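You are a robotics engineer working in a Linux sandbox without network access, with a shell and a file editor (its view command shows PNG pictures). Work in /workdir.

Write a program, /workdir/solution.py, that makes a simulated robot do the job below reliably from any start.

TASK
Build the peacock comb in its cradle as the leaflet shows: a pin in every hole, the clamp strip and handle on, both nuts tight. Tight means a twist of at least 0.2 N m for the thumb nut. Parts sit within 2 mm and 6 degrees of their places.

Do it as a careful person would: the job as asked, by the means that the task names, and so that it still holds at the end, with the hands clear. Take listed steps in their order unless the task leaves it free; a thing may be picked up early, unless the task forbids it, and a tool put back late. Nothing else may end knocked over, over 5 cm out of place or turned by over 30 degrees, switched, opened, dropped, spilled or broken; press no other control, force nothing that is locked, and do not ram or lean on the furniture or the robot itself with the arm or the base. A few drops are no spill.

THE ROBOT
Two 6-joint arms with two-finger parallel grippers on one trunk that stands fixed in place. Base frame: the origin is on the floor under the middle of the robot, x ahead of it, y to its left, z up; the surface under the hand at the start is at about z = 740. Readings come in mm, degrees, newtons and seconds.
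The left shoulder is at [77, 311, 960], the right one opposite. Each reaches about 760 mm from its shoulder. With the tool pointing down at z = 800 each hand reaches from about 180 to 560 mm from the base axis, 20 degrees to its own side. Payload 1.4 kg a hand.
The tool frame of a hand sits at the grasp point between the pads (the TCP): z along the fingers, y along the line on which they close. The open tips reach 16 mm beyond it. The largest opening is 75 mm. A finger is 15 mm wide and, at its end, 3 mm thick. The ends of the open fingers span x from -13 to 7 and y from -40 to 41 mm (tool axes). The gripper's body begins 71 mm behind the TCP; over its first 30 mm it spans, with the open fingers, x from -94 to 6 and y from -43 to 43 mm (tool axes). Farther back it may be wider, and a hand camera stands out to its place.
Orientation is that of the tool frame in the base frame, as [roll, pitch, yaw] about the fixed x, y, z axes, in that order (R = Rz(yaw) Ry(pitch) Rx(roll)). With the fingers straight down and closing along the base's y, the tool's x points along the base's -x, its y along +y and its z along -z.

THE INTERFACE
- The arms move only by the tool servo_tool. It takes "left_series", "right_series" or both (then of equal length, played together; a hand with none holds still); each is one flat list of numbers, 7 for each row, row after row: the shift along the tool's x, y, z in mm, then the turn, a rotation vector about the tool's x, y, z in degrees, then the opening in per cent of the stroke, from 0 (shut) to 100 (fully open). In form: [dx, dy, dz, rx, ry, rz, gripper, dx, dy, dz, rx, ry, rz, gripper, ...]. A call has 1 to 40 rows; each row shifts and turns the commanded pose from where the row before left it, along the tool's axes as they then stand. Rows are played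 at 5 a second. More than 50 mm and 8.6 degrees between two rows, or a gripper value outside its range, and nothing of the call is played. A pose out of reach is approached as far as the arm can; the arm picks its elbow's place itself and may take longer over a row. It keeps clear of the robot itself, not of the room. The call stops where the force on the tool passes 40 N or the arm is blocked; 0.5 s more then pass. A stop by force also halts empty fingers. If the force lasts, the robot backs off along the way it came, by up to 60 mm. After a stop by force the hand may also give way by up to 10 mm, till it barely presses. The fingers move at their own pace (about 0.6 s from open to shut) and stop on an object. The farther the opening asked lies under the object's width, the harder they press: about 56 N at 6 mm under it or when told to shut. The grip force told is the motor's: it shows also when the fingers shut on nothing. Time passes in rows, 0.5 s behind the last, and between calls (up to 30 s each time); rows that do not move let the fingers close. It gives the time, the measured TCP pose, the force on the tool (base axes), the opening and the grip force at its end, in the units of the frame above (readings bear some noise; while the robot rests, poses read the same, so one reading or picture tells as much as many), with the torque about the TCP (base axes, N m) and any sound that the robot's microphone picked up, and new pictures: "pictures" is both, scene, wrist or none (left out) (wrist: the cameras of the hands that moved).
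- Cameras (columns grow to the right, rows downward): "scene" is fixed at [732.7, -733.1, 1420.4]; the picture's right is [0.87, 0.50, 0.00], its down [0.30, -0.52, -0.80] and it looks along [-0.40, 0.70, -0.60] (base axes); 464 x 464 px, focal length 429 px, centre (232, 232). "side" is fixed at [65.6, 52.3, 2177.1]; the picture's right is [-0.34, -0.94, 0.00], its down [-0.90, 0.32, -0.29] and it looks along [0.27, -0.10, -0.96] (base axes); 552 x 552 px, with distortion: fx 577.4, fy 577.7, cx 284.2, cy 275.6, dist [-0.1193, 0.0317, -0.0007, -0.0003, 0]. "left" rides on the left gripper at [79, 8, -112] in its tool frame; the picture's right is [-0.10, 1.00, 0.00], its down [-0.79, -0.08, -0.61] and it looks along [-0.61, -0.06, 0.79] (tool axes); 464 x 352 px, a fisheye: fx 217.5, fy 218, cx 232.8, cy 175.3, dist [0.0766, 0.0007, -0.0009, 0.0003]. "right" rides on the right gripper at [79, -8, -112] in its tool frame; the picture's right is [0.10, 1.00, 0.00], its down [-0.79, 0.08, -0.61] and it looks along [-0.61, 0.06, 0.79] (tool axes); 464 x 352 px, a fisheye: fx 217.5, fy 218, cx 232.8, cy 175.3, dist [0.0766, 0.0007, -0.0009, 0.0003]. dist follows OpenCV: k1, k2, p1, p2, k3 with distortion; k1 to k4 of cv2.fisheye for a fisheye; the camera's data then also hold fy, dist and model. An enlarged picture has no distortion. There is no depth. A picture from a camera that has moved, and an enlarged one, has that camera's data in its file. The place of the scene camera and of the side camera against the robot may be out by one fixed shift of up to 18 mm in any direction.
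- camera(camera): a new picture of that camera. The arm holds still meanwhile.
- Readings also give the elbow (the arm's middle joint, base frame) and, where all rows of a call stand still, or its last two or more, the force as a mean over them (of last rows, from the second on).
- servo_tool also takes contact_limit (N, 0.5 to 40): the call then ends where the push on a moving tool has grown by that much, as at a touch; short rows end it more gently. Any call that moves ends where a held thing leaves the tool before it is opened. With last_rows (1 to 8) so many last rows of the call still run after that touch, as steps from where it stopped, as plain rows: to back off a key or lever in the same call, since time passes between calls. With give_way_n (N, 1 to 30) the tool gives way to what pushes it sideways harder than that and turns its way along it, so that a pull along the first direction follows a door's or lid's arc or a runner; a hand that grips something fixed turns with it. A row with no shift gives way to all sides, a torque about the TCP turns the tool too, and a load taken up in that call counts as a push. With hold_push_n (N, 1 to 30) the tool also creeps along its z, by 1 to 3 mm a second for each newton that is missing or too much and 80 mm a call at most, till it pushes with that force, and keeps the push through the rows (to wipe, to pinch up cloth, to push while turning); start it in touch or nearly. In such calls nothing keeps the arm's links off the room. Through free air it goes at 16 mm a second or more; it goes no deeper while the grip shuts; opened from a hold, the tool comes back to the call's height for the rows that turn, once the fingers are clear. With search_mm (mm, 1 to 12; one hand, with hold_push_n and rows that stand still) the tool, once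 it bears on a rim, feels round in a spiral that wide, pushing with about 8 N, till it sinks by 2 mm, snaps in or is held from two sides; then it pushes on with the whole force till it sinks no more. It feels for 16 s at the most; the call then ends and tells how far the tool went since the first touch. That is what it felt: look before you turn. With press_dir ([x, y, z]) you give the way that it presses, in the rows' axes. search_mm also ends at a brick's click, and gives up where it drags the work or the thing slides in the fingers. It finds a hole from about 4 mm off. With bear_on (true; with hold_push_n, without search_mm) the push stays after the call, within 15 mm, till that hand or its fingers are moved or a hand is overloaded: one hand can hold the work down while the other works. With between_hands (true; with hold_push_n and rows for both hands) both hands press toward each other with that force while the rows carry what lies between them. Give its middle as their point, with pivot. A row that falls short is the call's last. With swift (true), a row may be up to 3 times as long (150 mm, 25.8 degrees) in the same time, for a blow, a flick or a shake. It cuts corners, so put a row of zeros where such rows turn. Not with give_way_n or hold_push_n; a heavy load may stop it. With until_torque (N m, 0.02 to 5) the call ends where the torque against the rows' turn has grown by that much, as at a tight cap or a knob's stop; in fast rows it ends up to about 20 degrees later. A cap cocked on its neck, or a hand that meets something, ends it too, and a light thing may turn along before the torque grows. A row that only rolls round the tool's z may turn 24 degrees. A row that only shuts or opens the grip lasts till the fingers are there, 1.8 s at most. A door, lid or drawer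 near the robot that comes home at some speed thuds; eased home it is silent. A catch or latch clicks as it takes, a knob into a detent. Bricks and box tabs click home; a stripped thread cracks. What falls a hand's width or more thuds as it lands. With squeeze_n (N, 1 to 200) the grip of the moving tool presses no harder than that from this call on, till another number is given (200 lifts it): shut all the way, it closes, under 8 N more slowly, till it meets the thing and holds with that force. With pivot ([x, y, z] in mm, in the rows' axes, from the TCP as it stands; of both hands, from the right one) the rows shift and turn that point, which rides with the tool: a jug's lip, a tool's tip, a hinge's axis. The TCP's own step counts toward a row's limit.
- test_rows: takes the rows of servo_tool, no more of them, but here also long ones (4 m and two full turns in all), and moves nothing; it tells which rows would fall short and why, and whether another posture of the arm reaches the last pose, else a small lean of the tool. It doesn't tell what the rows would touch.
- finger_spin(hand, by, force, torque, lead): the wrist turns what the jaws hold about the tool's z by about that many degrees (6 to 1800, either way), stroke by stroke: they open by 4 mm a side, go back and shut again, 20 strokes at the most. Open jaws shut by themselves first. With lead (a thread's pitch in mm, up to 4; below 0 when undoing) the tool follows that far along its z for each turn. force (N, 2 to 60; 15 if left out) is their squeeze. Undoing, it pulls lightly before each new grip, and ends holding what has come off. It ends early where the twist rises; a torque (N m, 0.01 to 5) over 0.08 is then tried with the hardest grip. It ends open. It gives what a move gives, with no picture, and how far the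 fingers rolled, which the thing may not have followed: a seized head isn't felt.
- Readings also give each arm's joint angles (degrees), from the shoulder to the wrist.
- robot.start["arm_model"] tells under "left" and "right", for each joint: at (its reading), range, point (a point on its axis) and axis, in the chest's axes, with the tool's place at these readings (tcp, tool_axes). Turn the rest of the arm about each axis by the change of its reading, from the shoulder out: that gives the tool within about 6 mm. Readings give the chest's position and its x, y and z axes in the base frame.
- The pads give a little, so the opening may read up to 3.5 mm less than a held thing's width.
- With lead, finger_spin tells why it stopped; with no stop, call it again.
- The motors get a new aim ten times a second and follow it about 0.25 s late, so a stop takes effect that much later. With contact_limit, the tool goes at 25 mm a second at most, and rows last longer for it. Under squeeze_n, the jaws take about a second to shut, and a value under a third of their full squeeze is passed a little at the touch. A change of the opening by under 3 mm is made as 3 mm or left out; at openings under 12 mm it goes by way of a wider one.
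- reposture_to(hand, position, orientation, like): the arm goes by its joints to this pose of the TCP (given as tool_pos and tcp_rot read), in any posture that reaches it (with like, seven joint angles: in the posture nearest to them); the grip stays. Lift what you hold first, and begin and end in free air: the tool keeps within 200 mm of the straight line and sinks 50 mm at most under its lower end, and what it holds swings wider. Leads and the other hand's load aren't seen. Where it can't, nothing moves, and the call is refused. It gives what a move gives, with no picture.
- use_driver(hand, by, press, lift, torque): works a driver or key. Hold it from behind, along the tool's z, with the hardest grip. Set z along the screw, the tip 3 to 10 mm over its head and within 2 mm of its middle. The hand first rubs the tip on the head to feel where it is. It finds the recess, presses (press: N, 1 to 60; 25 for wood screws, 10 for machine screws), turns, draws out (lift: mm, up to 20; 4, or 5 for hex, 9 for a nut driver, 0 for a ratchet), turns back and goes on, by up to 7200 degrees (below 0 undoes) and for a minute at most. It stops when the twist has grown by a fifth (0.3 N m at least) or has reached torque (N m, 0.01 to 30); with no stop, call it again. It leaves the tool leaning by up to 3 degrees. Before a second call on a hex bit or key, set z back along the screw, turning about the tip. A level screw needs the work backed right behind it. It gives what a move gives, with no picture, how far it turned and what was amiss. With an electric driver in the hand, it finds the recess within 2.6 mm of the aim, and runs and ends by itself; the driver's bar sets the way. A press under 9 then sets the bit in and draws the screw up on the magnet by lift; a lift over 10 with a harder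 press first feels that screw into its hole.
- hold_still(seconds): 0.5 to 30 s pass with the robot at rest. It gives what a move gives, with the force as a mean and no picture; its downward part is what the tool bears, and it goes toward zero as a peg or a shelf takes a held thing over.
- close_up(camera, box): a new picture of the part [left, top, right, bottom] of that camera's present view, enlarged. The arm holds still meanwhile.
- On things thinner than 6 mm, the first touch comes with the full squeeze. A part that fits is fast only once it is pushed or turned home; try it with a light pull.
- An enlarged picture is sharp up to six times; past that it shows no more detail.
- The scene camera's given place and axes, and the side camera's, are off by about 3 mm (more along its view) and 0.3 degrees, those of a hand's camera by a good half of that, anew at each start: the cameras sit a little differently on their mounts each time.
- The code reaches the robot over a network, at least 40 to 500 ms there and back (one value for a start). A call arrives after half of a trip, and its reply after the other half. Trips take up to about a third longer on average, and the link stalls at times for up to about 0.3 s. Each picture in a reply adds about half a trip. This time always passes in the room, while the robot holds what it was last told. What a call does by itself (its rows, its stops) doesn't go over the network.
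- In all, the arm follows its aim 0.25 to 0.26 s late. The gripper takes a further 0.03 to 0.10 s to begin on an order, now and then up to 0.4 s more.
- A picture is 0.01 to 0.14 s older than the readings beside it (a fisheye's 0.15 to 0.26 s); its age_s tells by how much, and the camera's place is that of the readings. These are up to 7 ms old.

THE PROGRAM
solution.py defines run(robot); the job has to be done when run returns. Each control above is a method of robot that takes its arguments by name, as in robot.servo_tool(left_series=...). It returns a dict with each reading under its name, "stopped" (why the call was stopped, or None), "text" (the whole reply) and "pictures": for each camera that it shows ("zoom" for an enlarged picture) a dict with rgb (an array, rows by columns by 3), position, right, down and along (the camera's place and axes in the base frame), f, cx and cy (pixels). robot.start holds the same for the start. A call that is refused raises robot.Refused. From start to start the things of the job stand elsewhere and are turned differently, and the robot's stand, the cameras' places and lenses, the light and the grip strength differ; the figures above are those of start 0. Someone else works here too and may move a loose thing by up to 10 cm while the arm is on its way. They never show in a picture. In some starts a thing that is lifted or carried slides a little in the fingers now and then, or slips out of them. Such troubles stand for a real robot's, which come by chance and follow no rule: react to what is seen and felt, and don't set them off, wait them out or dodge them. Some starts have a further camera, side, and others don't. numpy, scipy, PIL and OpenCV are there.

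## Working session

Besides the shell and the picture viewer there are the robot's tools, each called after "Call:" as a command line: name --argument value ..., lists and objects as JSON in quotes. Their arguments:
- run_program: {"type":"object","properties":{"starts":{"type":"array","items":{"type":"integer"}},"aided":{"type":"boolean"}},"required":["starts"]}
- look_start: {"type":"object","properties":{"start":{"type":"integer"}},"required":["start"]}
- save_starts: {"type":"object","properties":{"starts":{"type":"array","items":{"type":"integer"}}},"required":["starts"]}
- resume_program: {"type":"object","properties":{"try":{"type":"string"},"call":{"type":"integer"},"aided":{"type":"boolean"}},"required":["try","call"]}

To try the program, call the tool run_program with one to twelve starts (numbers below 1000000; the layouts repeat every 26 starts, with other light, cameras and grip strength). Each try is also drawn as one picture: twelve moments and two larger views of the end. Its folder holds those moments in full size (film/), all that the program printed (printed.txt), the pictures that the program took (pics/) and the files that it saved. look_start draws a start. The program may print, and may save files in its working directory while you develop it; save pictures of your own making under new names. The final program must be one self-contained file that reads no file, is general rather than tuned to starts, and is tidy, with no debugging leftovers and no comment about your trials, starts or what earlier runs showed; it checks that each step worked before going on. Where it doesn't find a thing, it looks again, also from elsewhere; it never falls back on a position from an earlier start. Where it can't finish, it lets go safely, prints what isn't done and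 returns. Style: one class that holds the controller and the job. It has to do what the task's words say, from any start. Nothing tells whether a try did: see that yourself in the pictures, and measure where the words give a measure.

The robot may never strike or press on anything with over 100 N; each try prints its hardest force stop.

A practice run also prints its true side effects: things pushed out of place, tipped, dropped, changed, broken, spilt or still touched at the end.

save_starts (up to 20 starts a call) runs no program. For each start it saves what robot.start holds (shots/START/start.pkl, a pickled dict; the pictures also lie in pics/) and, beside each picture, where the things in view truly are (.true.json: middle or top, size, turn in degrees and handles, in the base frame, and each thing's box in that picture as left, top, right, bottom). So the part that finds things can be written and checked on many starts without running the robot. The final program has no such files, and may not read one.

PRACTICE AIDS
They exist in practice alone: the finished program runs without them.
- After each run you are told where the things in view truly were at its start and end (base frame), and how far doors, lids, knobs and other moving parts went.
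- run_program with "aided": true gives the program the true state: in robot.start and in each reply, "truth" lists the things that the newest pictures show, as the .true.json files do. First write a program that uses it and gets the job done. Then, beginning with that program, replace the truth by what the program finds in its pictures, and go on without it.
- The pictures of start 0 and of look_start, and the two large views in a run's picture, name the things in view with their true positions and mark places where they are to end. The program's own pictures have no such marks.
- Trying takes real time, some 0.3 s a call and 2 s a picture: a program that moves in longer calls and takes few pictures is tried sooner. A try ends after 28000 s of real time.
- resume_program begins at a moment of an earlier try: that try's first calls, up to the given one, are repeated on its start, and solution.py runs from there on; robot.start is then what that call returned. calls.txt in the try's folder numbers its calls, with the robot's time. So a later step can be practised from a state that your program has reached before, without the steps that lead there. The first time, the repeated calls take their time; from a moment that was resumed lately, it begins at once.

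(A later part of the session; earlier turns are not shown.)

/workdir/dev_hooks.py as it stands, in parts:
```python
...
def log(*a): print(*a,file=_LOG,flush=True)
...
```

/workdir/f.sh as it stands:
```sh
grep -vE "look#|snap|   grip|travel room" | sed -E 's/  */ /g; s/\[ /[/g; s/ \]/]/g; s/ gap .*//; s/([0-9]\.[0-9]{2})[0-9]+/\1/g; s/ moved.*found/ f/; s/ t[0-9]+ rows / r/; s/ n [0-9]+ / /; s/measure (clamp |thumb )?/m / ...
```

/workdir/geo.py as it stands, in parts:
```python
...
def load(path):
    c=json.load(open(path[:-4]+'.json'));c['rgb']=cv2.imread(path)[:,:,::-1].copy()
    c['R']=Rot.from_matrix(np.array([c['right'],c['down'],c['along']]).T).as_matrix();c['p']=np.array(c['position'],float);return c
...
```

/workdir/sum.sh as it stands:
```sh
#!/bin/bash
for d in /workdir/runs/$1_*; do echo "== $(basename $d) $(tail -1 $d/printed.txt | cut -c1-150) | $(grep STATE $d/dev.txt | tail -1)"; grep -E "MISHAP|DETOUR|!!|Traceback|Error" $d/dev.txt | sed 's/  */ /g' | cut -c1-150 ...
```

```bash
cd /workdir; ./sum.sh 038 6; for d in runs/038_*; do grep -E "PLAN|entered" $d/dev.txt | awk -v d=${d##*start} '/PLAN/{printf " %s:", substr($2,1,1)} /entered/{printf "%.1f/%.1f,", $2,$3} END{print " <-" d}'; done | sed 's/ p:[0-9.]*\/-[3-9]\.[0-9],//g'
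```

```text
== 038_start78 The comb is built and both nuts are tight. | STATE 730 cpu 105 real 1316
== 038_start79 The comb is built and both nuts are tight. | STATE 738 cpu 138 real 1474
PLAN handle DETOUR right 2.762919241096384 [ 0.02 0.13 -0.99] [ 0.24 -0. -0.97] [-138.81 -90. 769.54]
== 038_start80 The comb is built and both nuts are tight. | STATE 717 cpu 106 real 1656
== 038_start81 The comb is built and both nuts are tight. | STATE 718 cpu 103 real 1404
== 038_start83 The comb is built and both nuts are tight. | STATE 764 cpu 133 real 1617
PLAN thumb nut DETOUR right 1.4962990372815403 [ 0.19 0. -0.98] [-0. -0.45 -0.89] [-105. -82.81 761.24]
 !! call 747 servo_tool None ["right hand out of reach, approached as far as the arm can: row 1 (row 1: the arm can't take that pose from this posture
== 038_start84 The comb is built and both nuts are tight. | STATE 756 cpu 113 real 1405
MISHAP the thumb nut is not where it was
== 038_start85 The comb is built and both nuts are tight. | STATE 718 cpu 103 real 1640
== 038_start87 The comb is built and both nuts are tight. | STATE 761 cpu 129 real 1535
PLAN thumb nut DETOUR left 0.6526372419721933 [ 0.21 -0.11 -0.97] [ 0.14 0. -0.99] [-55. 280. 754.]
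== 038_start88 The comb is built and both nuts are tight. | STATE 758 cpu 110 real 1601
== 038_start90 The comb is built and both nuts are tight. | STATE 765 cpu 110 real 1475
== 038_start92 The comb is built and both nuts are tight. | STATE 731 cpu 103 real 1328
 !! call 727 servo_tool None ["left hand out of reach, approached as far as the arm can: row 1 (row 1: the arm can't take that pose from this posture;
== 038_start93 The comb is built and both nuts are tight. | STATE 754 cpu 124 real 1412
PLAN thumb nut DETOUR right 1.9703440238934102 [ 0.19 -0. -0.98] [-0. -0.45 -0.89] [-105. -172.81 761.24]
 !! call 739 servo_tool None ["right hand out of reach, approached as far as the arm can: row 1 (row 1: the arm can't take that pose from this posture
 c:1.4/-3.1, h:2.2/-0.0,2.1/-0.2,2.6/-0.2,1.0/-7.1, t:0.6/-7.8, t:0.2/-4.1, <-78
 c:1.1/-2.5, h: h:0.8/-2.5, t:0.5/-6.2, t:1.4/-3.8, <-79
 p:1.1/-1.2,1.3/-12.7, p:1.5/-11.7, c:0.8/-5.4, h:1.1/-1.9,1.1/-9.8, t:0.4/-6.4, t:0.9/-4.0, <-80
 c:1.0/-5.4, h:0.9/-3.9, t:0.5/-4.3, t:0.4/-4.2, <-81
 c:1.1/-5.4, h:0.8/-7.4, t: t:1.1/-3.5, t:1.0/-4.8, <-83
 p:1.7/-1.2,1.1/-14.2, c:0.2/-5.5, h:1.0/-4.9, t: t:0.8/-5.4, t:1.4/-3.6, <-84
 c:2.1/-0.6,1.7/-9.5, h:0.8/-3.2, t:0.7/-3.3, t:0.6/-4.2, <-85
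 c:0.7/-4.5, h:0.9/-4.1, t: t:1.0/-8.0, t:0.5/-5.7, <-87
 p:0.9/-1.5,1.6/-14.3, c:0.7/-4.0, h:0.8/-5.0, t:0.8/-5.0, t:1.2/-3.9, <-88
 c:1.3/-1.9,1.4/-14.8, h:2.1/-6.2, t:0.2/-6.2, t:1.3/-5.6, <-90
 p:1.2/-1.2,0.9/-15.6, c:1.3/0.5,1.5/-12.8, h:2.3/-3.6, t:1.4/-4.5, t:0.8/-7.5, <-92
 p:1.6/-1.5,1.4/-15.4, c:3.5/0.3,2.6/-0.5,0.8/-3.5, h:1.9/1.0,2.7/-0.1,1.4/-5.6, t: t:1.2/-5.1, t:1.3/-4.7, <-93
```

View /workdir/runs/038_start80/film.png

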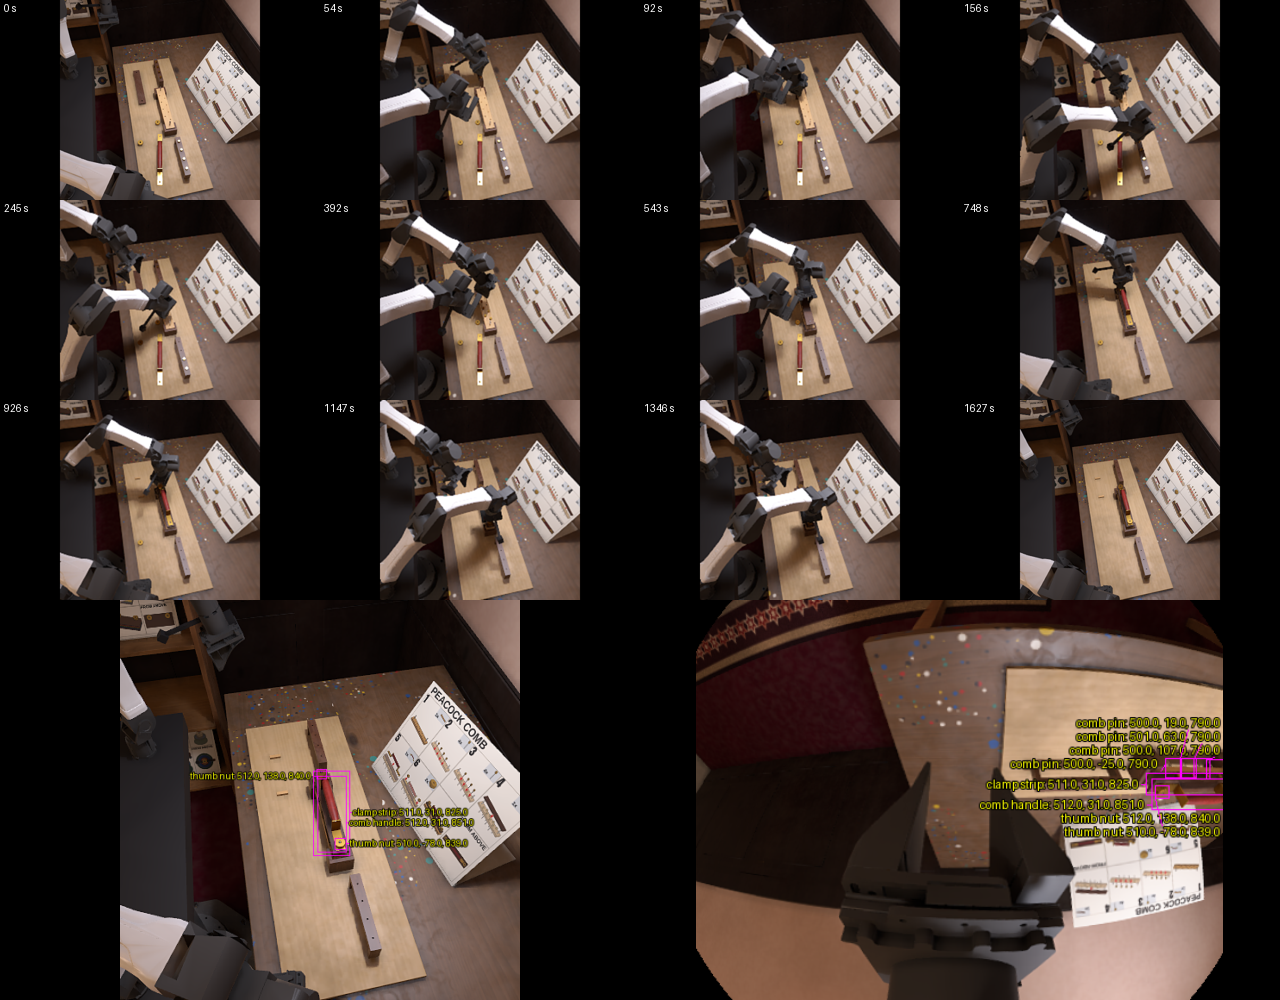

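```bash
cd /workdir; for s in 83 92 93; do echo "=== $s"; n=$(grep -n '!! call' runs/038_start$s/dev.txt | head -1 | cut -d: -f1); sed -n "${n}p" runs/038_start$s/dev.txt | cut -c1-420; sed -n "$((n-7)),$((n+16))p" runs/038_start$s/dev.txt | grep -vE "look#|snap|!!" | ./f.sh 190; done
```

```text
=== 83
  !! call 747 servo_tool None ["right hand out of reach, approached as far as the arm can: row 1 (row 1: the arm can't take that pose from this posture; short by 0.0 mm and 3.0 degrees)"]
#742 r r2 at [-0.5 -110.6 852.1] err [-0. 0.2 0.4 0.1 0.1 0.1] dq [0. -0.2 0. 0. 0. 1.4] F [-1.0, -1.5, -1.9] [-0.01, -0.04, 0.04]
#743 r r0 at [-0.7 -110.5 852.] err [-0.2 0.1 -0.1 0.1 -0. -0.1] dq F [3.7, 0.4, 0.1] [-0.02, 0.12, 0.05]
#744 r r1 at [-1.8 -109.6 852.] err [-0.6 0.8 0.1 -0.2 -0.1 2.3] dq [0.2 -1.6 2.9 -4.2 1.5 8.5] F [4.5, 0.4, 0.1] [0.01, 0.08, 0.35]
#745 r r1 at [-2.2 -109.6 852.1] err [-0.6 0.6 0.1 0.1 -0.4 2.8] dq [0.1 -1.6 3.1 -4.8 2.1 10.8] F [4.5, -0.1, 0.0] [0.02, 0.11, 0.42]
#746 r r1 at [-2.5 -109.3 852.] err [-0.5 0.7 0.1 -0.3 -0.4 3.1] dq [0.3 -1.1 2.1 -3.7 2.9 11.1] F [4.6, -1.2, 0.3] [0.03, 0.16, 0.5]
STROKE r 21 [0.19 0.3 0.39] z 831.66
#747 r r0 at [-2.3 -109.1 851.8] err [0.2 0.2 -0.2 0. -0. 0.] dq F [0.0, -1.0, 0.5] [0.0, -0.06, 0.04]
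#749 r r3 at [-2. -110.5 851.1] err [-1. 0.1 -0.5 0. 0.1 0.2] dq [-0.8 4. -7.3 10.8 -4.9 -23.3] F [-4.2, -1.2, 0.3] [0.0, -0.04, -0.05]
#750 r r0 at [-2.4 -110.3 851.6] err [-0.4 0.2 0.5 0.1 0.1 -0.1] dq F [-3.5, -0.4, -0.1] [-0.02, -0.04, 0.0]
#751 r r3 at [-1.5 -110.3 888.7] err [0.8 0. -2.9 -0.1 -0. 0.1] dq [-0. -1.6 -6.5 8.1 -0. -0.] F [0.2, -0.3, -1.6] [0.01, -0.06, -0.01]
SWEEP left 2.93 13 [0.53 0.18 -0.83]
#752 l r6 at [-5.5 104.2 878.5] err [0. -1.5 2.1 -0.3 -0.2 -0.] dq [0.1 0.4 2.8 -2.9 0.1 -0.1] F [0.1, -0.4, 1.9] [-0.02, 0.03, 0.01]
#753 l r6 at [-6.1 106. 850.2] err [-0.6 0.3 -1.2 -0.2 -0.2 0.1] dq [-0.1 1.3 3.8 -4.9 0.1 -0.1] F [-0.5, -0.1, 0.6] [0.0, 0.02, 0.02]
 m nut [-0.07 108.72 832.31] [-0. 0. 1.] f 0.42 1 merit 0.42
#755 l r1 at [-5.7 106. 850.3] err [-0.2 -1.1 -0.1 -0.3 0.2 -0.2] dq [0. 0. 0. 0. 0.4 0.] F [-1.0, -0.1, 0.3] [-0.05, 0.02, -0.02]
=== 92
  !! call 727 servo_tool None ["left hand out of reach, approached as far as the arm can: row 1 (row 1: the arm can't take that pose from this posture; short by 0.0 mm and 3.0 degrees)"]
#721 l r1 at [-2.5 107.9 852.9] err [1.3 0.1 0.4 -0.4 -0.5 1.9] dq [-0.5 -2.1 4. -4.9 -2.9 -8.5] F [2.9, -5.4, -0.1] [0.08, 0.05, 0.43]
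#722 l r1 at [-1.8 108.2 852.8] err [2.1 -0.3 0.4 -0.4 -0.9 2.3] dq [-0.6 -1.7 3.3 -4.1 -4. -10.2] F [4.6, -2.1, 1.0] [0.05, 0.07, 0.42]
#723 l r1 at [-1.2 108.4 852.7] err [2.7 -0.7 0.3 -0.5 -0.7 1.9] dq [-0.7 -1.2 2.3 -2.7 -4.7 -10.3] F [3.0, -2.8, -0.9] [0.06, -0.01, 0.3]
#724 l r1 at [0.9 108.3 852.6] err [4.7 -1.4 0.3 -0.6 -1. 0.9] dq [-0.7 -1. 1.9 -1.9 -4.7 -9.7] F [4.1, -3.3, -1.1] [0.03, 0.03, 0.1]
#725 l r1 at [1.1 108.4 852.7] err [4.7 -2. 0.4 -0.7 -1. 1.9] dq [-0.6 -0.7 1.1 -0.2 -4.5 -8.6] F [4.5, -2.9, -1.5] [0.01, -0.01, 0.36]
#726 l r1 at [2. 108.1 852.7] err [5.2 -2.9 0.4 -0.8 -1. 2.8] dq [-0.8 -0.4 0.4 0.7 -5. -9.5] F [3.9, -3.9, -0.8] [0.07, 0.04, 0.54]
STROKE l 45 [0.24 0.31 0.26 0.11 0.23 0.39] z 832.25
#727 l r0 at [2.2 108.4 852.2] err [0.3 0.3 -0.5 0. -0. 0.2] dq F [-0.7, 0.7, -0.3] [0.01, 0.01, 0.05]
#729 l r6 at [-4.6 106.8 851.8] err [-0.3 -0.2 0. -0.1 -0.3 0.] dq [3.6 6.6 -13.2 18.3 20.2 45.5] F [-2.3, 3.0, 0.6] [-0.04, 0.01, -0.04]
#730 l r0 at [-4.4 106.7 851.9] err [0.2 -0.1 0.1 0. -0.1 0.] dq F [-3.2, 2.3, 0.1] [-0.04, -0.01, -0.05]
#731 l r3 at [-3.7 106.9 890.1] err [0.7 0.1 -1.8 0.1 0.2 -0.] dq [-0. -1.2 -7. 8.2 -0. -0.1] F [0.5, 0.4, -1.6] [0.03, -0.06, -0.03]
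STATE 731 cpu 103 real 1328
#732 l r22 at [-217.6 506.8 1002.1] err [0.7 -0.2 2.1 0.1 -0.1 -0.1] dq [-65.2 -52.2 45.5 11.1 -26.6 -69.5] F [2.2, -0.1, 1.7] [0.03, -0.02, 0.05]
#733 r r18 at [-218. -372.7 1001.3] err [-0.1 0.3 1.3 -0.1 0. -0.] dq [-43.3 -46.5 38.4 0.6 16.1 53.5] F [2.7, -0.3, 0.8] [0.01, -0.02, 0.04]
=== 93
  !! call 739 servo_tool None ["right hand out of reach, approached as far as the arm can: row 1 (row 1: the arm can't take that pose from this posture; short by 0.0 mm and 3.0 degrees)"]
 m nut [-0.44 -108.13 831.93] [0. -0. 1.] f 0.24 1 merit 0.24
#735 r r0 at [-0. -112.9 851.3] err [-0.5 -0.2 -0.9 -0.1 0.1 0.1] dq F [-3.7, 0.8, 2.0] [-0.08, -0.05, -0.06]
#736 r r1 at [-0.9 -112. 851.6] err [-0.2 0.9 0.3 0.3 -0.4 1.1] dq [0.3 -2.7 5.1 -6.2 1.9 8.9] F [5.4, 1.5, 0.0] [0.03, 0.13, 0.26]
#737 r r1 at [-1. -110.6 851.3] err [0.2 2.1 0.1 0.4 -0.5 1.6] dq [0.4 -2. 4. -5.2 2.8 9.8] F [4.8, 1.0, 0.5] [0.02, 0.14, 0.28]
#738 r r1 at [-1. -110.8 851.2] err [0.8 1.8 0.1 0.2 -0.7 2.5] dq [0.4 -1.9 3.5 -4.5 3.5 10.] F [5.0, 0.8, 0.3] [0.01, 0.1, 0.47]
STROKE r 21 [0.13 0.19 0.34] z 831.83
#739 r r0 at [-1.1 -110.5 851.] err [-0.1 0.3 -0.2 0. 0. 0.1] dq F [0.3, -0.2, 0.1] [0.0, 0.01, 0.02]
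#741 r r3 at [-0.6 -113.2 852.] err [-0.2 -0.6 0.6 0.2 0. 0.] dq [-1.2 6.5 -12.6 16. -6.4 -23.6] F [-4.7, -1.3, -1.0] [0.01, -0.01, -0.06]
#742 r r0 at [-0.6 -113.2 851.7] err [0.1 0.1 -0.3 -0. -0. 0.1] dq F [-4.6, -1.1, -1.5] [-0.01, 0.01, -0.02]
#743 r r3 at [0.2 -113. 889.3] err [0.8 0.2 -2.4 -0.1 0.4 -0.] dq [-0. -0.8 -7.7 8.5 -0. -0.] F [4.9, 1.9, -0.4] [0.01, 0.03, -0.02]
SWEEP left 6.06 18 [0.27 0.26 -0.93]
#744 l r6 at [-1.7 103.4 878.4] err [0.6 -1.9 1.2 -0.2 -0.2 0.2] dq [-0.2 0.3 3.5 -3.3 0.1 0.2] F [-0.4, 0.1, 0.9] [0.01, 0.06, -0.01]
#745 l r6 at [-3.3 104.9 851.3] err [-1. -0.4 -0.9 -0. 0.1 -0.1] dq [-0.1 1. 4.3 -5.1 0.1 -0.4] F [-0.4, 0.8, 0.5] [-0.02, 0.01, 0.01]
 m nut [0.13 107.7 832.41] [-0. -0. 1.] f 0.42 1 merit 0.42
#747 l r1 at [-2.4 105.5 851.7] err [0.1 0. 0.3 -0. -0. -0.2] dq [0. 0. 0. 0. 0.4 0.6] F [-2.2, -0.1, -0.7] [-0.01, 0.02, -0.03]
```

```bash
cd /workdir; for d in runs/038_*; do echo -n "${d##*start}: "; grep STROKE $d/dev.txt | tail -6 | awk '{n=NF; gsub(/[\[\]]/,"",$(n-2)); printf "%s %s° %s z%s | ", $2,$3,$(n-2),$n}'; echo; done
```

```text
78: r 136° 0.05 z833.19 | r 135° 0.08 z832.85 | r 63° 0.12 z832.47 | l 13° 0.38 z832.43 | r 92° 0.43 z832.33 | l 13° 0.35 z832.39 | 
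79: r 127° 0.01 z832.80 | r 127° 0.09 z832.41 | l 21° 0.36 z832.42 | r 127° 0.17 z832.04 | r 29° 0.41 z831.71 | l 13° 0.37 z832.34 | 
80: r 128°  z832.69 | r 128° 0.02 z832.34 | r 71° 0.14 z831.99 | l 93° 0.34 z832.40 | r 29° 0.39 z831.89 | l 13°  z832.14 | 
81: r 128° -0.05 z832.96 | r 127° 0.04 z832.62 | r 47° 0.13 z832.24 | l 45° 0.33 z832.47 | r 128° 0.04 z832.10 | l 21° 0.36 z832.32 | 
83: r 136° -0.02 z832.63 | r 135° 0.02 z832.20 | r 63° 0.15 z831.76 | l 78° 0.33 z832.50 | r 21° 0.39 z831.66 | l 21° 0.33 z832.29 | 
84: r 127° 0.03 z832.93 | r 127° 0.01 z832.58 | r 95° 0.13 z832.26 | l 116° 0.52 z832.39 | r 22° 0.34 z832.03 | l 126° 0.27 z832.05 | 
85: r 128°  z832.72 | r 128° 0.02 z832.40 | r 63° 0.14 z832.05 | l 61° 0.36 z832.34 | r 22° 0.33 z831.98 | l 13° 0.41 z832.17 | 
87: r 96° -0.02 z832.62 | r 95° 0.05 z832.33 | r 39° 0.14 z832.07 | l 62° 0.33 z832.36 | r 21° 0.38 z831.92 | l 21° 0.46 z832.18 | 
88: r 95° -0.01 z832.45 | r 96° 0.05 z832.28 | r 63° 0.16 z832.05 | l 94° 0.33 z832.46 | r 29° 0.41 z831.90 | l 37° 0.36 z832.24 | 
90: r 136° 0.03 z832.38 | r 136° 0.01 z832.05 | r 55° 0.13 z831.67 | l 70° 0.35 z832.49 | r 46° 0.35 z831.56 | l 13° 0.35 z832.35 | 
92: r 136° 0.04 z832.74 | r 136°  z832.40 | r 62° 0.15 z832.05 | l 70° 0.33 z832.46 | r 45° 0.35 z831.90 | l 45° 0.39 z832.25 | 
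93: r 128° 0.02 z832.73 | r 127°  z832.34 | r 63° 0.13 z831.96 | l 102° 0.38 z832.48 | r 21° 0.34 z831.83 | l 13° 0.41 z832.28 | 
```

```bash
cd /workdir; for s in 81 84 78 79; do echo "=== $s"; grep STROKE runs/038_start$s/dev.txt | tail -5 | sed 's/  */ /g' | cut -c1-200; done; n=$(grep -n STROKE runs/038_start81/dev.txt | tail -2 | head -1 | cut -d: -f1); sed -n "$((n-20)),$((n+3))p" runs/038_start81/dev.txt | grep -vE "look#|snap" | sed 's/  */ /g; s/dq \[[^]]*\]//' | cut -c1-170
```

```text
=== 81
STROKE r 127 [ 0. -0. -0.02 0.02 -0.01 -0.02 0.02 0.01 0.02 0.06 0.02 0.05 0.04 0.06 0.06 0.04] z 832.62
STROKE r 47 [0.05 0.09 0.11 0.1 0.11 0.13] z 832.24
STROKE l 45 [0.14 0.22 0.21 0.12 0.25 0.33] z 832.47
STROKE r 128 [0.13 0.21 0.25 0.29 0.15 0.13 0.11 0.07 0.04 0.07 0.07 0.06 0.04 0.06 0.07 0.04] z 832.10
STROKE l 21 [0.08 0.15 0.36] z 832.32
=== 84
STROKE r 127 [-0.01 -0.03 -0.02 -0.01 0.01 0.03 0.05 0.03 0.04 0.04 0.02 0.03 0.06 0.04 0.01 0.01] z 832.58
STROKE r 95 [0.01 0.04 0.03 0.07 0.06 0.07 0.06 0.05 0.11 0.09 0.12 0.13] z 832.26
STROKE l 116 [0.03 0.06 0.05 0.08 0.08 0.09 0.06 0.04 0.06 0.04 0.06 0.07 0.08 0.27 0.52] z 832.39
STROKE r 22 [0.15 0.28 0.34] z 832.03
STROKE l 126 [0.04 0.07 0.07 0.07 0.06 0.07 0.1 0.1 0.1 0.09 0.07 0.06 0.09 0.1 0.31 0.27] z 832.05
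=== 78
STROKE r 135 [ 0. 0.03 0.02 -0.01 0.05 0.04 0.04 0.05 0.05 0.07 0.08 0.09 0.08 0.06 0.06 0.05 0.08] z 832.85
STROKE r 63 [0.05 0.07 0.06 0.08 0.08 0.1 0.12 0.12] z 832.47
STROKE l 13 [0.15 0.38] z 832.43
STROKE r 92 [0.08 0.1 0.11 0.12 0.14 0.2 0.2 0.24 0.31 0.15 0.33 0.43] z 832.33
STROKE l 13 [0.09 0.35] z 832.39
=== 79
STROKE r 127 [-0. 0.02 0.07 0.05 0.05 0.06 0.08 0.07 0.07 0.08 0.04 0.08 0.1 0.08 0.05 0.09] z 832.41
STROKE l 21 [0.1 0.17 0.36] z 832.42
STROKE r 127 [0.04 0.04 0.06 0.1 0.13 0.11 0.11 0.11 0.13 0.12 0.13 0.16 0.15 0.15 0.17 0.17] z 832.04
STROKE r 29 [0.09 0.14 0.33 0.41] z 831.71
STROKE l 13 [0.19 0.37] z 832.34
 measure thumb nut [ -0.59 -107.71 832.09] [ 0. -0. 1.] moved [-0.59 0.29 -0.02 0.25 0.12 -0. ] found 0.35 n 217 1 merit 0.35
#682 r t1508 rows 1 at [ -0.8 -112.3 850.3] err [-0.1 -0.2 -0.6 -0.1 0.1 0.1]  F [-2.1, -1.1, -0.4] [-0.03, 0.0, 0.01] gap 37.7 0.1
#683 r t1509 rows 0 at [ 1.3 -111.9 850.6] err [ 2. 0.3 0.2 0.1 -0.4 -0.2] dq F [1.4, 1.4, -0.3] [-0.03, 0.06, 0.0] gap 24.2 54.6
#684 r t1511 rows 1 at [ 0.3 -111.6 850.3] err [-0.3 0.3 -0.2 0.3 -0.1 1.3]  F [5.2, 1.8, -0.8] [-0.03, 0.14, 0.25] gap 24.2 54.1
#685 r t1513 rows 1 at [ -0.6 -111.4 850.2] err [-0.6 0.3 -0.3 0.1 -0.3 1.5]  F [4.6, 0.7, -1.2] [-0.02, 0.12, 0.3] gap 24.2 53.4
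#686 r t1515 rows 1 at [ -1.2 -111.5 850.1] err [-0.6 -0. -0.3 0. -0.3 1.7]  F [4.1, 1.1, -0.6] [-0.02, 0.09, 0.33] gap 24.2 53.7
#687 r t1516 rows 1 at [ -1.8 -111.4 850. ] err [-0.7 -0.2 -0.4 -0.1 -0.3 2. ]  F [3.8, 0.7, 0.2] [-0.05, 0.13, 0.37] gap 24.2 53.8
#688 r t1518 rows 1 at [ -2.4 -111.2 849.7] err [-0.7 -0.3 -0.6 -0.1 -0.1 0.8]  F [2.6, 0.2, -0.8] [-0.07, 0.1, 0.13] gap 24.2 54.0
#689 r t1520 rows 1 at [ -2.4 -110.8 850.1] err [-0.3 -0.4 -0.2 -0. -0.1 1. ]  F [6.5, 2.5, 0.3] [-0.12, 0.17, 0.18] gap 24.2 54.0
#690 r t1522 rows 1 at [ -3. -110.2 849.8] err [-0.5 -0.3 -0.5 -0. 0. 0.7]  F [4.2, 1.3, -0.1] [-0.14, 0.17, 0.15] gap 24.2 53.8
#691 r t1524 rows 1 at [ -3.4 -109.7 849.4] err [-0.7 -0.4 -0.8 -0. 0.2 0.8]  F [0.8, -1.0, 0.2] [-0.02, 0.0, 0.1] gap 24.2 54.3
#692 r t1526 rows 1 at [ -4. -109.2 849.2] err [-1.1 -0.4 -1. 0. 0.1 0.5]  F [-3.6, -2.9, 0.2] [0.03, 0.05, 0.08] gap 24.2 53.7
#693 r t1528 rows 1 at [ -4.1 -108.7 849.3] err [-1. -0.6 -0.8 0. 0.3 0.9]  F [-4.0, -2.0, -0.5] [0.08, -0.12, 0.14] gap 24.2 54.2
#694 r t1530 rows 1 at [ -4.3 -108. 849.4] err [-1.2 -0.6 -0.7 0.1 0.2 0.6]  F [-4.2, -3.5, 0.0] [0.2, -0.02, 0.12] gap 24.2 54.3
#695 r t1531 rows 1 at [ -4.4 -107.4 849.3] err [-1.3 -0.6 -0.7 0.1 0.3 0.7]  F [-3.4, -3.6, 0.2] [0.14, -0.07, 0.11] gap 24.2 53.8
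#696 r t1533 rows 1 at [ -4.2 -106.8 849.3] err [-1.2 -0.5 -0.6 0.2 0.4 0.7]  F [-4.1, -4.1, -0.9] [0.08, -0.11, 0.08] gap 24.2 54.2
#697 r t1535 rows 1 at [ -3.8 -105.9 849.5] err [-1. -0.3 -0.4 0.3 0.5 0.8]  F [-3.9, -4.1, -0.1] [0.13, -0.06, 0.13] gap 24.2 53.7
#698 r t1537 rows 1 at [ -3.8 -105.3 849.3] err [-1.3 -0.3 -0.6 0.3 0.2 0.7]  F [-4.6, -3.9, 0.2] [0.22, -0.07, 0.13] gap 24.2 54.1
#699 r t1539 rows 1 at [ -2.9 -104.5 849.7] err [-0.8 0. -0.2 0.3 0.6 0.4]  F [-4.7, -4.7, 0.3] [0.33, -0.08, 0.08] gap 24.2 53.8
STROKE r 128 [0.13 0.21 0.25 0.29 0.15 0.13 0.11 0.07 0.04 0.07 0.07 0.06 0.04 0.06 0.07 0.04] z 832.10
#700 r t1541 rows 0 at [ -4.8 -106.4 850.1] err [-1.9 -1.9 0.4 -0.6 0.4 0.1] dq F [-0.6, -0.6, 1.0] [-0.01, 0.05, -0.02] gap 38.2 0.1
#701 r t1548 rows 16 at [ -1.9 -113. 852. ] err [-1.3 -0.8 0.6 -0. 0.2 -0.3]  F [-4.9, -1.0, -0.3] [-0.02, 0.0, -0.02] gap 38.2 0.1
```

```bash
cd /workdir; cat > tmp/nutyaw.py <<'E'
import sys,pickle,re,numpy as np
from types import SimpleNamespace
run=sys.argv[1];last=int(sys.argv[2]) if len(sys.argv)>2 else 6
D=pickle.load(open(f'/workdir/runs/{run}/log.pkl','rb'))
tr=[d for d in D if d['kind']=='truth']
lines=open(f'/workdir/runs/{run}/dev.txt').read().split('\n')
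S=[];n=0;first=0
for l in lines:
    m=re.match(r'#(\d+) ',l)
    if m:
        n=int(m[1])
        if 'rows 0' in l: first=n
    if l.startswith('STROKE'): S.append((first,n,re.sub(r'\s+',' ',l)))
def nut(things,side):
    ns=[t for t in things if t['name']=='thumb nut' and t['centre'][2]>830]
    bar=[t['centre'][1] for t in things if t['name'] in('clamp strip','comb handle')]
    ns=[t for t in ns if bar and (t['centre'][1]-bar[0])*side>0]
    return ns[0] if ns else None
for a,b,l in S[-last:]:
    side=1 if l.split()[1]=='l' else -1
    before=[nut(d['things'],side) for d in tr if d['n']<=a];after=[nut(d['things'],side) for d in tr if d['n']>b]
    before=[x for x in before if x];after=[x for x in after if x]
    print(l[7:170],'| yaw',before[-1]['yaw'],'->',after[0]['yaw'],'turned',(before[-1]['yaw']-after[0]['yaw']+90)%360-90, after[0]['foot_top_z'])
E
for s in 81 84 92 79; do echo == $s; python3 tmp/nutyaw.py 038_start$s 5; done; python3 - <<'E'
import pickle
D=pickle.load(open('/workdir/runs/038_start81/log.pkl','rb'))
tr=[d for d in D if d['kind']=='truth']
for t in tr[-1]['things']:
    if t['name']!='comb pin': print(t)
E
```

```text
== 81
r 127 [ 0. -0. -0.02 0.02 -0.01 -0.02 0.02 0.01 0.02 0.06 0.02 0.05 0.04 0.06 0.06 0.04] z 832.62 | yaw -57.0 -> 177.0 turned 126.0 [832.0, 847.0]
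r 47 [0.05 0.09 0.11 0.1 0.11 0.13] z 832.24 | yaw 177.0 -> 130.0 turned 47.0 [832.0, 847.0]
l 45 [0.14 0.22 0.21 0.12 0.25 0.33] z 832.47 | yaw -80.0 -> -105.0 turned 25.0 [832.0, 847.0]
r 128 [0.13 0.21 0.25 0.29 0.15 0.13 0.11 0.07 0.04 0.07 0.07 0.06 0.04 0.06 0.07 0.04] z 832.10 | yaw 131.0 -> 9.0 turned 122.0 [831.0, 846.0]
l 21 [0.08 0.15 0.36] z 832.32 | yaw -105.0 -> -106.0 turned 1.0 [832.0, 847.0]
== 84
r 127 [-0.01 -0.03 -0.02 -0.01 0.01 0.03 0.05 0.03 0.04 0.04 0.02 0.03 0.06 0.04 0.01 0.01] z 832.58 | yaw -82.0 -> 152.0 turned 126.0 [832.0, 847.0]
r 95 [0.01 0.04 0.03 0.07 0.06 0.07 0.06 0.05 0.11 0.09 0.12 0.13] z 832.26 | yaw 152.0 -> 58.0 turned 94.0 [832.0, 847.0]
l 116 [0.03 0.06 0.05 0.08 0.08 0.09 0.06 0.04 0.06 0.04 0.06 0.07 0.08 0.27 0.52] z 832.39 | yaw -33.0 -> -142.0 turned 109.0 [832.0, 847.0]
r 22 [0.15 0.28 0.34] z 832.03 | yaw 60.0 -> 46.0 turned 14.0 [832.0, 847.0]
l 126 [0.04 0.07 0.07 0.07 0.06 0.07 0.1 0.1 0.1 0.09 0.07 0.06 0.09 0.1 0.31 0.27] z 832.05 | yaw -142.0 -> 107.0 turned 111.0 [831.0, 847.0]
== 92
r 136 [-0.03 -0.03 -0.01 -0.01 -0.01 0. -0.02 -0.01 -0.01 0.03 0.03 0.06 0.04 0.05 0.03 0.01 0.1 ] z 832.40 | yaw 96.0 -> -37.0 turned 133.0 [832.0, 847.0]
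r 62 [0.02 0.05 0.11 0.08 0.04 0.08 0.12 0.15] z 832.05 | yaw -37.0 -> -99.0 turned 62.0 [831.0, 847.0]
l 70 [0.02 0.04 0.03 0.06 0.11 0.14 0.21 0.26 0.33] z 832.46 | yaw -111.0 -> 180.0 turned 69.0 [832.0, 847.0]
r 45 [0.19 0.25 0.26 0.17 0.27 0.35] z 831.90 | yaw -99.0 -> -121.0 turned 22.0 [831.0, 847.0]
l 45 [0.24 0.31 0.26 0.11 0.23 0.39] z 832.25 | yaw -180.0 -> 174.0 turned 6.0 [832.0, 847.0]
== 79
r 127 [-0. 0.02 0.07 0.05 0.05 0.06 0.08 0.07 0.07 0.08 0.04 0.08 0.1 0.08 0.05 0.09] z 832.41 | yaw -119.0 -> 121.0 turned 120.0 [832.0, 847.0]
l 21 [0.1 0.17 0.36] z 832.42 | yaw -21.0 -> -21.0 turned 0.0 [832.0, 847.0]
r 127 [0.04 0.04 0.06 0.1 0.13 0.11 0.11 0.11 0.13 0.12 0.13 0.16 0.15 0.15 0.17 0.17] z 832.04 | yaw 121.0 -> 3.0 turned 118.0 [832.0, 847.0]
r 29 [0.09 0.14 0.33 0.41] z 831.71 | yaw 4.0 -> -9.0 turned 13.0 [832.0, 847.0]
l 13 [0.19 0.37] z 832.34 | yaw -21.0 -> -22.0 turned 1.0 [832.0, 847.0]
{'name': 'clamp strip', 'centre': [512.0, 31.0, 825.0], 'size': [250.0, 38.0, 8.0], 'yaw': -90.0, 'tilt': 0, 'foot_top_z': [820.0, 829.0]}
{'name': 'comb handle', 'centre': [511.0, 31.0, 851.0], 'size': [242.0, 22.0, 44.0], 'yaw': 90.0, 'tilt': 0, 'foot_top_z': [828.0, 873.0]}
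{'name': 'thumb nut', 'centre': [510.0, -78.0, 839.0], 'size': [26.0, 26.0, 15.0], 'yaw': 9.0, 'tilt': 0, 'foot_top_z': [831.0, 846.0]}
{'name': 'thumb nut', 'centre': [512.0, 138.0, 839.0], 'size': [26.0, 26.0, 15.0], 'yaw': -106.0, 'tilt': 0, 'foot_top_z': [832.0, 847.0]}
```

```bash
cd /workdir; for d in runs/038_* runs/037_* runs/034_*; do r=$(basename $d); echo "$r $(python3 tmp/nutyaw.py $r 4 2>/dev/null | python3 -c "
import sys,re
o=[]
for l in sys.stdin:
    m=re.match(r'(\w) (\d+) \[(.*?)\].*turned (\S+)',l)
    if not m: continue
    f=[float(x) for x in m[3].split()]
    o.append('%s%s/%d pk%.2f@%d/%d e%.2f'%(m[1],m[2],float(m[4]),max(f),f.index(max(f))+1,len(f),f[-1]))
print(' | '.join(o))")"; done
```

```text
038_start78 r63/62 pk0.12@7/8 e0.12 | l13/1 pk0.38@2/2 e0.38 | r92/65 pk0.43@12/12 e0.43 | l13/0 pk0.35@2/2 e0.35
038_start79 l21/0 pk0.36@3/3 e0.36 | r127/118 pk0.17@15/16 e0.17 | r29/13 pk0.41@4/4 e0.41 | l13/1 pk0.37@2/2 e0.37
038_start80 r71/68 pk0.14@9/9 e0.14 | l93/91 pk0.34@12/12 e0.34 | r29/12 pk0.39@4/4 e0.39 | l13/7 pk0.40@2/2 e0.40
038_start81 r47/47 pk0.13@6/6 e0.13 | l45/25 pk0.33@6/6 e0.33 | r128/122 pk0.29@4/16 e0.04 | l21/1 pk0.36@3/3 e0.36
038_start83 r63/62 pk0.15@8/8 e0.15 | l78/78 pk0.33@10/10 e0.33 | r21/17 pk0.39@3/3 e0.39 | l21/6 pk0.33@3/3 e0.33
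038_start84 r95/94 pk0.13@12/12 e0.13 | l116/109 pk0.52@15/15 e0.52 | r22/14 pk0.34@3/3 e0.34 | l126/111 pk0.31@15/16 e0.27
038_start85 r63/62 pk0.14@8/8 e0.14 | l61/61 pk0.36@8/8 e0.36 | r22/8 pk0.33@3/3 e0.33 | l13/12 pk0.41@2/2 e0.41
038_start87 r39/38 pk0.14@5/5 e0.14 | l62/59 pk0.33@8/8 e0.33 | r21/17 pk0.38@3/3 e0.38 | l21/6 pk0.46@3/3 e0.46
038_start88 r63/61 pk0.16@8/8 e0.16 | l94/93 pk0.33@12/12 e0.33 | r29/11 pk0.41@4/4 e0.41 | l37/9 pk0.36@5/5 e0.36
038_start90 r55/55 pk0.13@7/7 e0.13 | l70/68 pk0.35@9/9 e0.35 | r46/30 pk0.35@6/6 e0.35 | l13/3 pk0.35@2/2 e0.35
038_start92 r62/62 pk0.15@8/8 e0.15 | l70/69 pk0.33@9/9 e0.33 | r45/22 pk0.35@6/6 e0.35 | l45/6 pk0.39@6/6 e0.39
038_start93 r63/62 pk0.13@8/8 e0.13 | l102/99 pk0.38@13/13 e0.38 | r21/6 pk0.34@3/3 e0.34 | l13/12 pk0.41@2/2 e0.41
037_start34 r15/14 pk0.12@2/2 e0.12 | l77/77 pk0.36@10/10 e0.36 | r20/17 pk0.50@3/3 e0.50 | l13/1 pk0.37@2/2 e0.37
037_start54 r29/26 pk0.39@4/4 e0.39 | l53/35 pk0.35@7/7 e0.35 | r61/56 pk0.34@8/8 e0.34 | l29/1 pk0.35@4/4 e0.35
037_start55 r39/39 pk0.13@5/5 e0.13 | l53/34 pk0.35@7/7 e0.35 | r38/37 pk0.35@5/5 e0.35 | l134/125 pk0.28@17/17 e0.28
037_start56 r119/117 pk0.12@15/15 e0.12 | l29/3 pk0.36@4/4 e0.36 | r85/77 pk0.36@11/11 e0.36 | l29/1 pk0.36@4/4 e0.36
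037_start58 r39/38 pk0.12@5/5 e0.12 | l29/29 pk0.36@4/4 e0.36 | r38/37 pk0.34@5/5 e0.34 | l21/1 pk0.35@3/3 e0.35
037_start60 r111/111 pk0.13@14/14 e0.13 | l61/49 pk0.33@8/8 e0.33 | r45/29 pk0.36@6/6 e0.36 | l13/8 pk0.42@2/2 e0.42
037_start63 r127/127 pk0.12@15/16 e0.09 | l20/6 pk0.48@3/3 e0.48 | r76/72 pk0.53@10/10 e0.53 | l21/1 pk0.42@3/3 e0.42
037_start65 l30/27 pk0.34@4/4 e0.34 | r111/110 pk0.15@3/14 e0.11 | r28/1 pk0.46@4/4 e0.46 | l21/1 pk0.42@3/3 e0.42
037_start66 r39/38 pk0.13@5/5 e0.13 | l30/27 pk0.34@4/4 e0.34 | r53/40 pk0.38@7/7 e0.38 | l29/1 pk0.37@4/4 e0.37
037_start67 r63/62 pk0.14@8/8 e0.14 | l13/9 pk0.40@2/2 e0.40 | r85/70 pk0.36@11/11 e0.36 | l13/1 pk0.38@2/2 e0.38
034_start34 
034_start53 r47/47 pk0.13@6/6 e0.13 | l21/1 pk0.41@3/3 e0.41 | r84/78 pk0.45@11/11 e0.45 | l20/1 pk0.42@3/3 e0.42
034_start54 r55/53 pk0.13@7/7 e0.13 | l101/100 pk0.40@13/13 e0.40 | r14/14 pk0.34@2/2 e0.34 | l45/2 pk0.34@6/6 e0.34
034_start56 r127/127 pk0.11@16/16 e0.11 | l13/7 pk0.37@2/2 e0.37 | r62/57 pk0.34@8/8 e0.34 | l21/1 pk0.38@3/3 e0.38
034_start57 r47/45 pk0.12@6/6 e0.12 | l78/64 pk0.36@10/10 e0.36 | r45/33 pk0.35@6/6 e0.35 | l29/6 pk0.43@4/4 e0.43
034_start59 r79/79 pk0.13@10/10 e0.13 | l118/103 pk0.34@15/15 e0.34 | r29/13 pk0.41@4/4 e0.41 | l13/9 pk0.40@2/2 e0.40
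034_start61 r39/39 pk0.15@5/5 e0.15 | l85/66 pk0.38@11/11 e0.38 | r21/18 pk0.36@3/3 e0.36 | l29/3 pk0.41@4/4 e0.41
034_start62 r39/38 pk0.14@5/5 e0.14 | l70/59 pk0.33@9/9 e0.33 | r14/14 pk0.33@2/2 e0.33 | l21/9 pk0.40@3/3 e0.40
034_start64 r47/47 pk0.13@6/6 e0.13 | l45/45 pk0.36@6/6 e0.36 | r45/35 pk0.39@6/6 e0.39 | l21/7 pk0.45@3/3 e0.45
034_start67 r111/110 pk0.12@14/14 e0.12 | l93/90 pk0.36@12/12 e0.36 | r29/27 pk0.33@4/4 e0.33 | l13/6 pk0.42@2/2 e0.42
```

```bash
cd /workdir; grep -E "STROKE l|SWEEP left" runs/038_start84/dev.txt | sed 's/  */ /g' | cut -c1-130 | tail -12; for k in 3 1; do n=$(grep -n STROKE runs/038_start84/dev.txt | tail -$k | head -1 | cut -d: -f1); sed -n "$((n-5)),$((n+1))p" runs/038_start84/dev.txt | grep -vE "look#|snap|STROKE" | sed 's/  */ /g; s/dq \[[^]]*\]//' | cut -c1-170; done; ls exp; grep -l -i "undo" exp/*.py
```

```text
STROKE l 128 [-0.01 -0.03] z 834.87
STROKE l 128 [-0.01 -0.03] z 834.58
STROKE l 128 [ 0.01 -0. ] z 834.29
STROKE l 128 [-0.03 -0.02] z 833.92
STROKE l 128 [0.02 0.03] z 833.61
STROKE l 128 [-0.01 -0.01] z 833.26
STROKE l 128 [ 0. 0.01 -0. 0.01 0.02 0.02 0.01 -0.03 -0.02 0.01 -0. 0.01 0.01 -0.01 -0.02 -0.02] z 832.96
STROKE l 79 [-0.01 -0.01 -0. 0.02 0.02 -0.01 -0. -0. 0.01 -0. ] z 832.60
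SWEEP left 5.4629135778935725 17 [ 0.27 0.26 -0.93]
STROKE l 116 [0.03 0.06 0.05 0.08 0.08 0.09 0.06 0.04 0.06 0.04 0.06 0.07 0.08 0.27 0.52] z 832.39
SWEEP left 5.428188227084864 17 [ 0.27 0.26 -0.93]
STROKE l 126 [0.04 0.07 0.07 0.07 0.06 0.07 0.1 0.1 0.1 0.09 0.07 0.06 0.09 0.1 0.31 0.27] z 832.05
#713 l t1427 rows 1 at [ -1.6 109.9 850.2] err [ 0.6 -0.3 0. -0.4 -0.1 0.7]  F [-3.5, 0.3, 0.3] [-0.04, 0.01, 0.12] gap 23.9 60.3
#714 l t1429 rows 1 at [ -1.4 110.2 850.3] err [ 0.4 -0.3 0.2 -0.4 -0.2 0.9]  F [-4.0, 1.5, 0.5] [0.01, 0.03, 0.13] gap 23.9 59.7
#715 l t1430 rows 1 at [ -1. 110.4 850.3] err [ 0.4 -0.3 0.2 -0.3 -0. 0.8]  F [-4.4, -0.3, -0.2] [-0.02, -0.02, 0.14] gap 23.9 59.9
#716 l t1432 rows 1 at [ -0.5 110.8 850.4] err [ 0.4 -0.2 0.3 -0.3 0.4 2.6]  F [-3.7, 0.7, 0.0] [0.0, 0.07, 0.41] gap 23.9 60.0
#717 l t1434 rows 1 at [ -0.1 111.3 850.4] err [ 0.4 0.2 0.4 -0.6 0.5 3.9]  F [-4.3, -0.9, 0.3] [0.09, 0.05, 0.69] gap 24.3 60.2
#718 l t1435 rows 0 at [ 1.2 112.4 850.1] err [ 1.3 1. -0.3 0.5 -0.8 -3.5] dq F [-3.5, 0.3, -0.1] [0.02, -0.07, 0.06] gap 38.4 0.0
#748 l t1497 rows 1 at [ -2.2 111.5 849.8] err [ 0.1 1.2 -0.2 0. 0.3 1.1]  F [-4.7, 0.7, -0.9] [0.03, 0.04, 0.11] gap 24.7 60.3
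#749 l t1499 rows 1 at [ -1.7 111.9 849.9] err [ 0.2 1.3 -0.1 0.3 0.2 1.1]  F [-4.3, 0.5, -0.3] [0.05, -0.13, 0.15] gap 24.7 60.5
#750 l t1500 rows 1 at [ -1.1 112.4 849.9] err [ 0.3 1.6 -0. 0.2 0.1 0.9]  F [-5.4, 0.4, -0.2] [0.05, 0.04, 0.16] gap 24.7 60.0
#751 l t1502 rows 1 at [ -0.7 112.7 850.4] err [ 0.3 1.8 0.4 -0.2 0.5 2.8]  F [-4.7, 0.3, -1.2] [0.01, 0.05, 0.47] gap 24.7 60.0
#752 l t1504 rows 1 at [ -0.5 112. 850.4] err [ 0.1 1. 0.5 -0. 0.1 2. ]  F [-2.8, 1.4, -1.1] [-0.02, 0.07, 0.3] gap 24.3 60.1
#753 l t1505 rows 0 at [ -0.4 111.6 849.9] err [ 0. -0.4 -0.5 -0.1 -0.1 -1.6] dq F [-4.6, 2.0, 0.5] [0.03, -0.03, 0.02] gap 38.4 0.0
e1.py
e10.py
e11.py
e12.py
e13.py
e14.py
e15.py
e16.py
e2.py
e3.py
e4.py
e5.py
e6.py
e7.py
e8.py
e9.py
```

```bash
cd /workdir; cat exp/e16.py | head -30; sed -n 71,80p dev_hooks.py; ls runs/038_start81/*.pkl | tr '\n' ' '; ls runs/038_start84/*.pkl | tr '\n' ' '; tail -3 runs/038_start81/calls.txt | cut -c1-150; grep -l "NUT_STEP\|stroke\|moment" exp/*.py
```

```text
def run(robot):
    b=CombBuilder(robot);b.get_ready();L,R=b.hands
    out=[]
    b.travel(R,frame((-170,-190,930),lean(55,50)),STROKE,True)
    for head,pitch,roll in ((-30,10,0),(0,35,0),(-35,25,35),(-100,-15,0),(40,15,0),(-70,55,0)):
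        T=frame((-50,80,885),lean(head,pitch)@spin(Z*0))@frame(R=spin(X*roll))
        if b.solve(L,T) is None: log('no',head,pitch);continue
        b.travel(L,T,42,True);R.view=None
        v=b.zoom(R,at(b.pose(L),[(x,y,z) for x in(10,-105) for y in(-50,50) for z in(16,-105)]),0)
        if v is None: continue
        out.append((v.rgb.astype(np.uint8),{k:getattr(v,k) for k in('pose','f','centre','lens','dist','size')},b.pose(L),L.gap))
    pickle.dump(out,open('hand.pkl','wb'))
        for h in b.hands: h.load=None if h.load is None else b.things[h.load];h.nut=None if h.nut is None else b.things[h.nut]
    return b
_run=run
def run(robot):
    try: _run(_Counter(robot))
    except Exception: log(traceback.format_exc());print(traceback.format_exc()[-800:])
    pickle.dump(_DATA,open('log.pkl','wb'))
runs/038_start81/log.pkl runs/038_start81/state_129.pkl runs/038_start81/state_14.pkl runs/038_start81/state_158.pkl runs/038_start81/state_186.pkl runs/038_start81/state_218.pkl runs/038_start81/state_245.pkl runs/038_start81/state_285.pkl runs/038_start81/state_316.pkl runs/038_start81/state_344.pkl runs/038_start81/state_44.pkl runs/038_start81/state_493.pkl runs/038_start81/state_664.pkl runs/038_start81/state_70.pkl runs/038_start81/state_718.pkl runs/038_start81/state_98.pkl runs/038_start84/log.pkl runs/038_start84/state_102.pkl runs/038_start84/state_128.pkl runs/038_start84/state_13.pkl runs/038_start84/state_156.pkl runs/038_start84/state_183.pkl runs/038_start84/state_211.pkl runs/038_start84/state_236.pkl runs/038_start84/state_277.pkl runs/038_start84/state_306.pkl runs/038_start84/state_347.pkl runs/038_start84/state_42.pkl runs/038_start84/state_542.pkl runs/038_start84/state_696.pkl runs/038_start84/state_73.pkl runs/038_start84/state_756.pkl 718 1581.2 s servo_tool
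719 1588.2 s servo_tool
720 1594.1 s servo_tool
exp/e12.py
exp/e2.py
exp/e8.py
```

```bash
cd /workdir; for d in runs/038_* runs/037_*; do r=$(basename $d); python3 tmp/nutyaw.py $r 5 2>/dev/null | python3 -c "
import sys,re
o=[]
for l in sys.stdin:
    m=re.match(r'(\w) (\d+) \[(.*?)\].*turned (\S+)',l)
    if not m: continue
    f=[float(x) for x in m[3].split()]
    if max(f)>0.25 and len(f)>4: print('$r'[2:3]+'$r'[9:],m[1],m[2],'true',int(float(m[4])),' '.join('%d'%round(100*x) for x in f))
"; done
```

```text
878 r 92 true 65 8 10 11 12 14 20 20 24 31 15 33 43
880 l 93 true 91 2 2 3 6 5 10 13 18 19 22 28 34
881 l 45 true 25 14 22 21 12 25 33
881 r 128 true 122 13 21 25 29 15 13 11 7 4 7 7 6 4 6 7 4
883 l 78 true 78 3 6 3 6 9 11 16 21 26 33
884 l 116 true 109 3 6 5 8 8 9 6 4 6 4 6 7 8 27 52
884 l 126 true 111 4 7 7 7 6 7 10 10 10 9 7 6 9 10 31 27
885 l 61 true 61 3 5 10 16 21 26 31 36
887 l 62 true 59 3 6 10 16 20 24 29 33
888 l 94 true 93 4 4 6 5 4 11 12 14 16 23 28 33
888 l 37 true 9 24 27 17 25 36
890 l 70 true 68 1 4 7 10 9 16 27 28 35
890 r 46 true 30 13 28 25 22 32 35
892 l 70 true 69 2 4 3 6 11 14 21 26 33
892 r 45 true 22 19 25 26 17 27 35
892 l 45 true 6 24 31 26 11 23 39
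893 l 102 true 99 0 2 1 2 3 6 7 9 16 19 25 32 38
734 l 77 true 77 2 7 8 11 15 16 24 23 29 36
754 l 53 true 35 9 14 19 14 21 26 35
754 r 61 true 56 11 16 21 31 30 31 31 34
755 l 53 true 34 12 21 28 31 22 28 35
755 r 38 true 37 12 19 24 28 35
755 l 134 true 125 3 3 6 7 6 7 8 7 4 5 8 5 4 7 4 25 28
756 r 85 true 77 9 14 14 15 18 20 21 23 28 29 36
758 r 38 true 37 8 17 21 28 34
760 l 61 true 49 6 9 12 17 14 20 27 33
760 r 45 true 29 19 22 15 26 31 36
763 r 76 true 72 11 14 13 19 20 25 25 30 32 53
766 r 53 true 40 6 13 21 27 31 32 38
767 r 85 true 70 8 13 12 15 20 25 24 27 32 31 36
```

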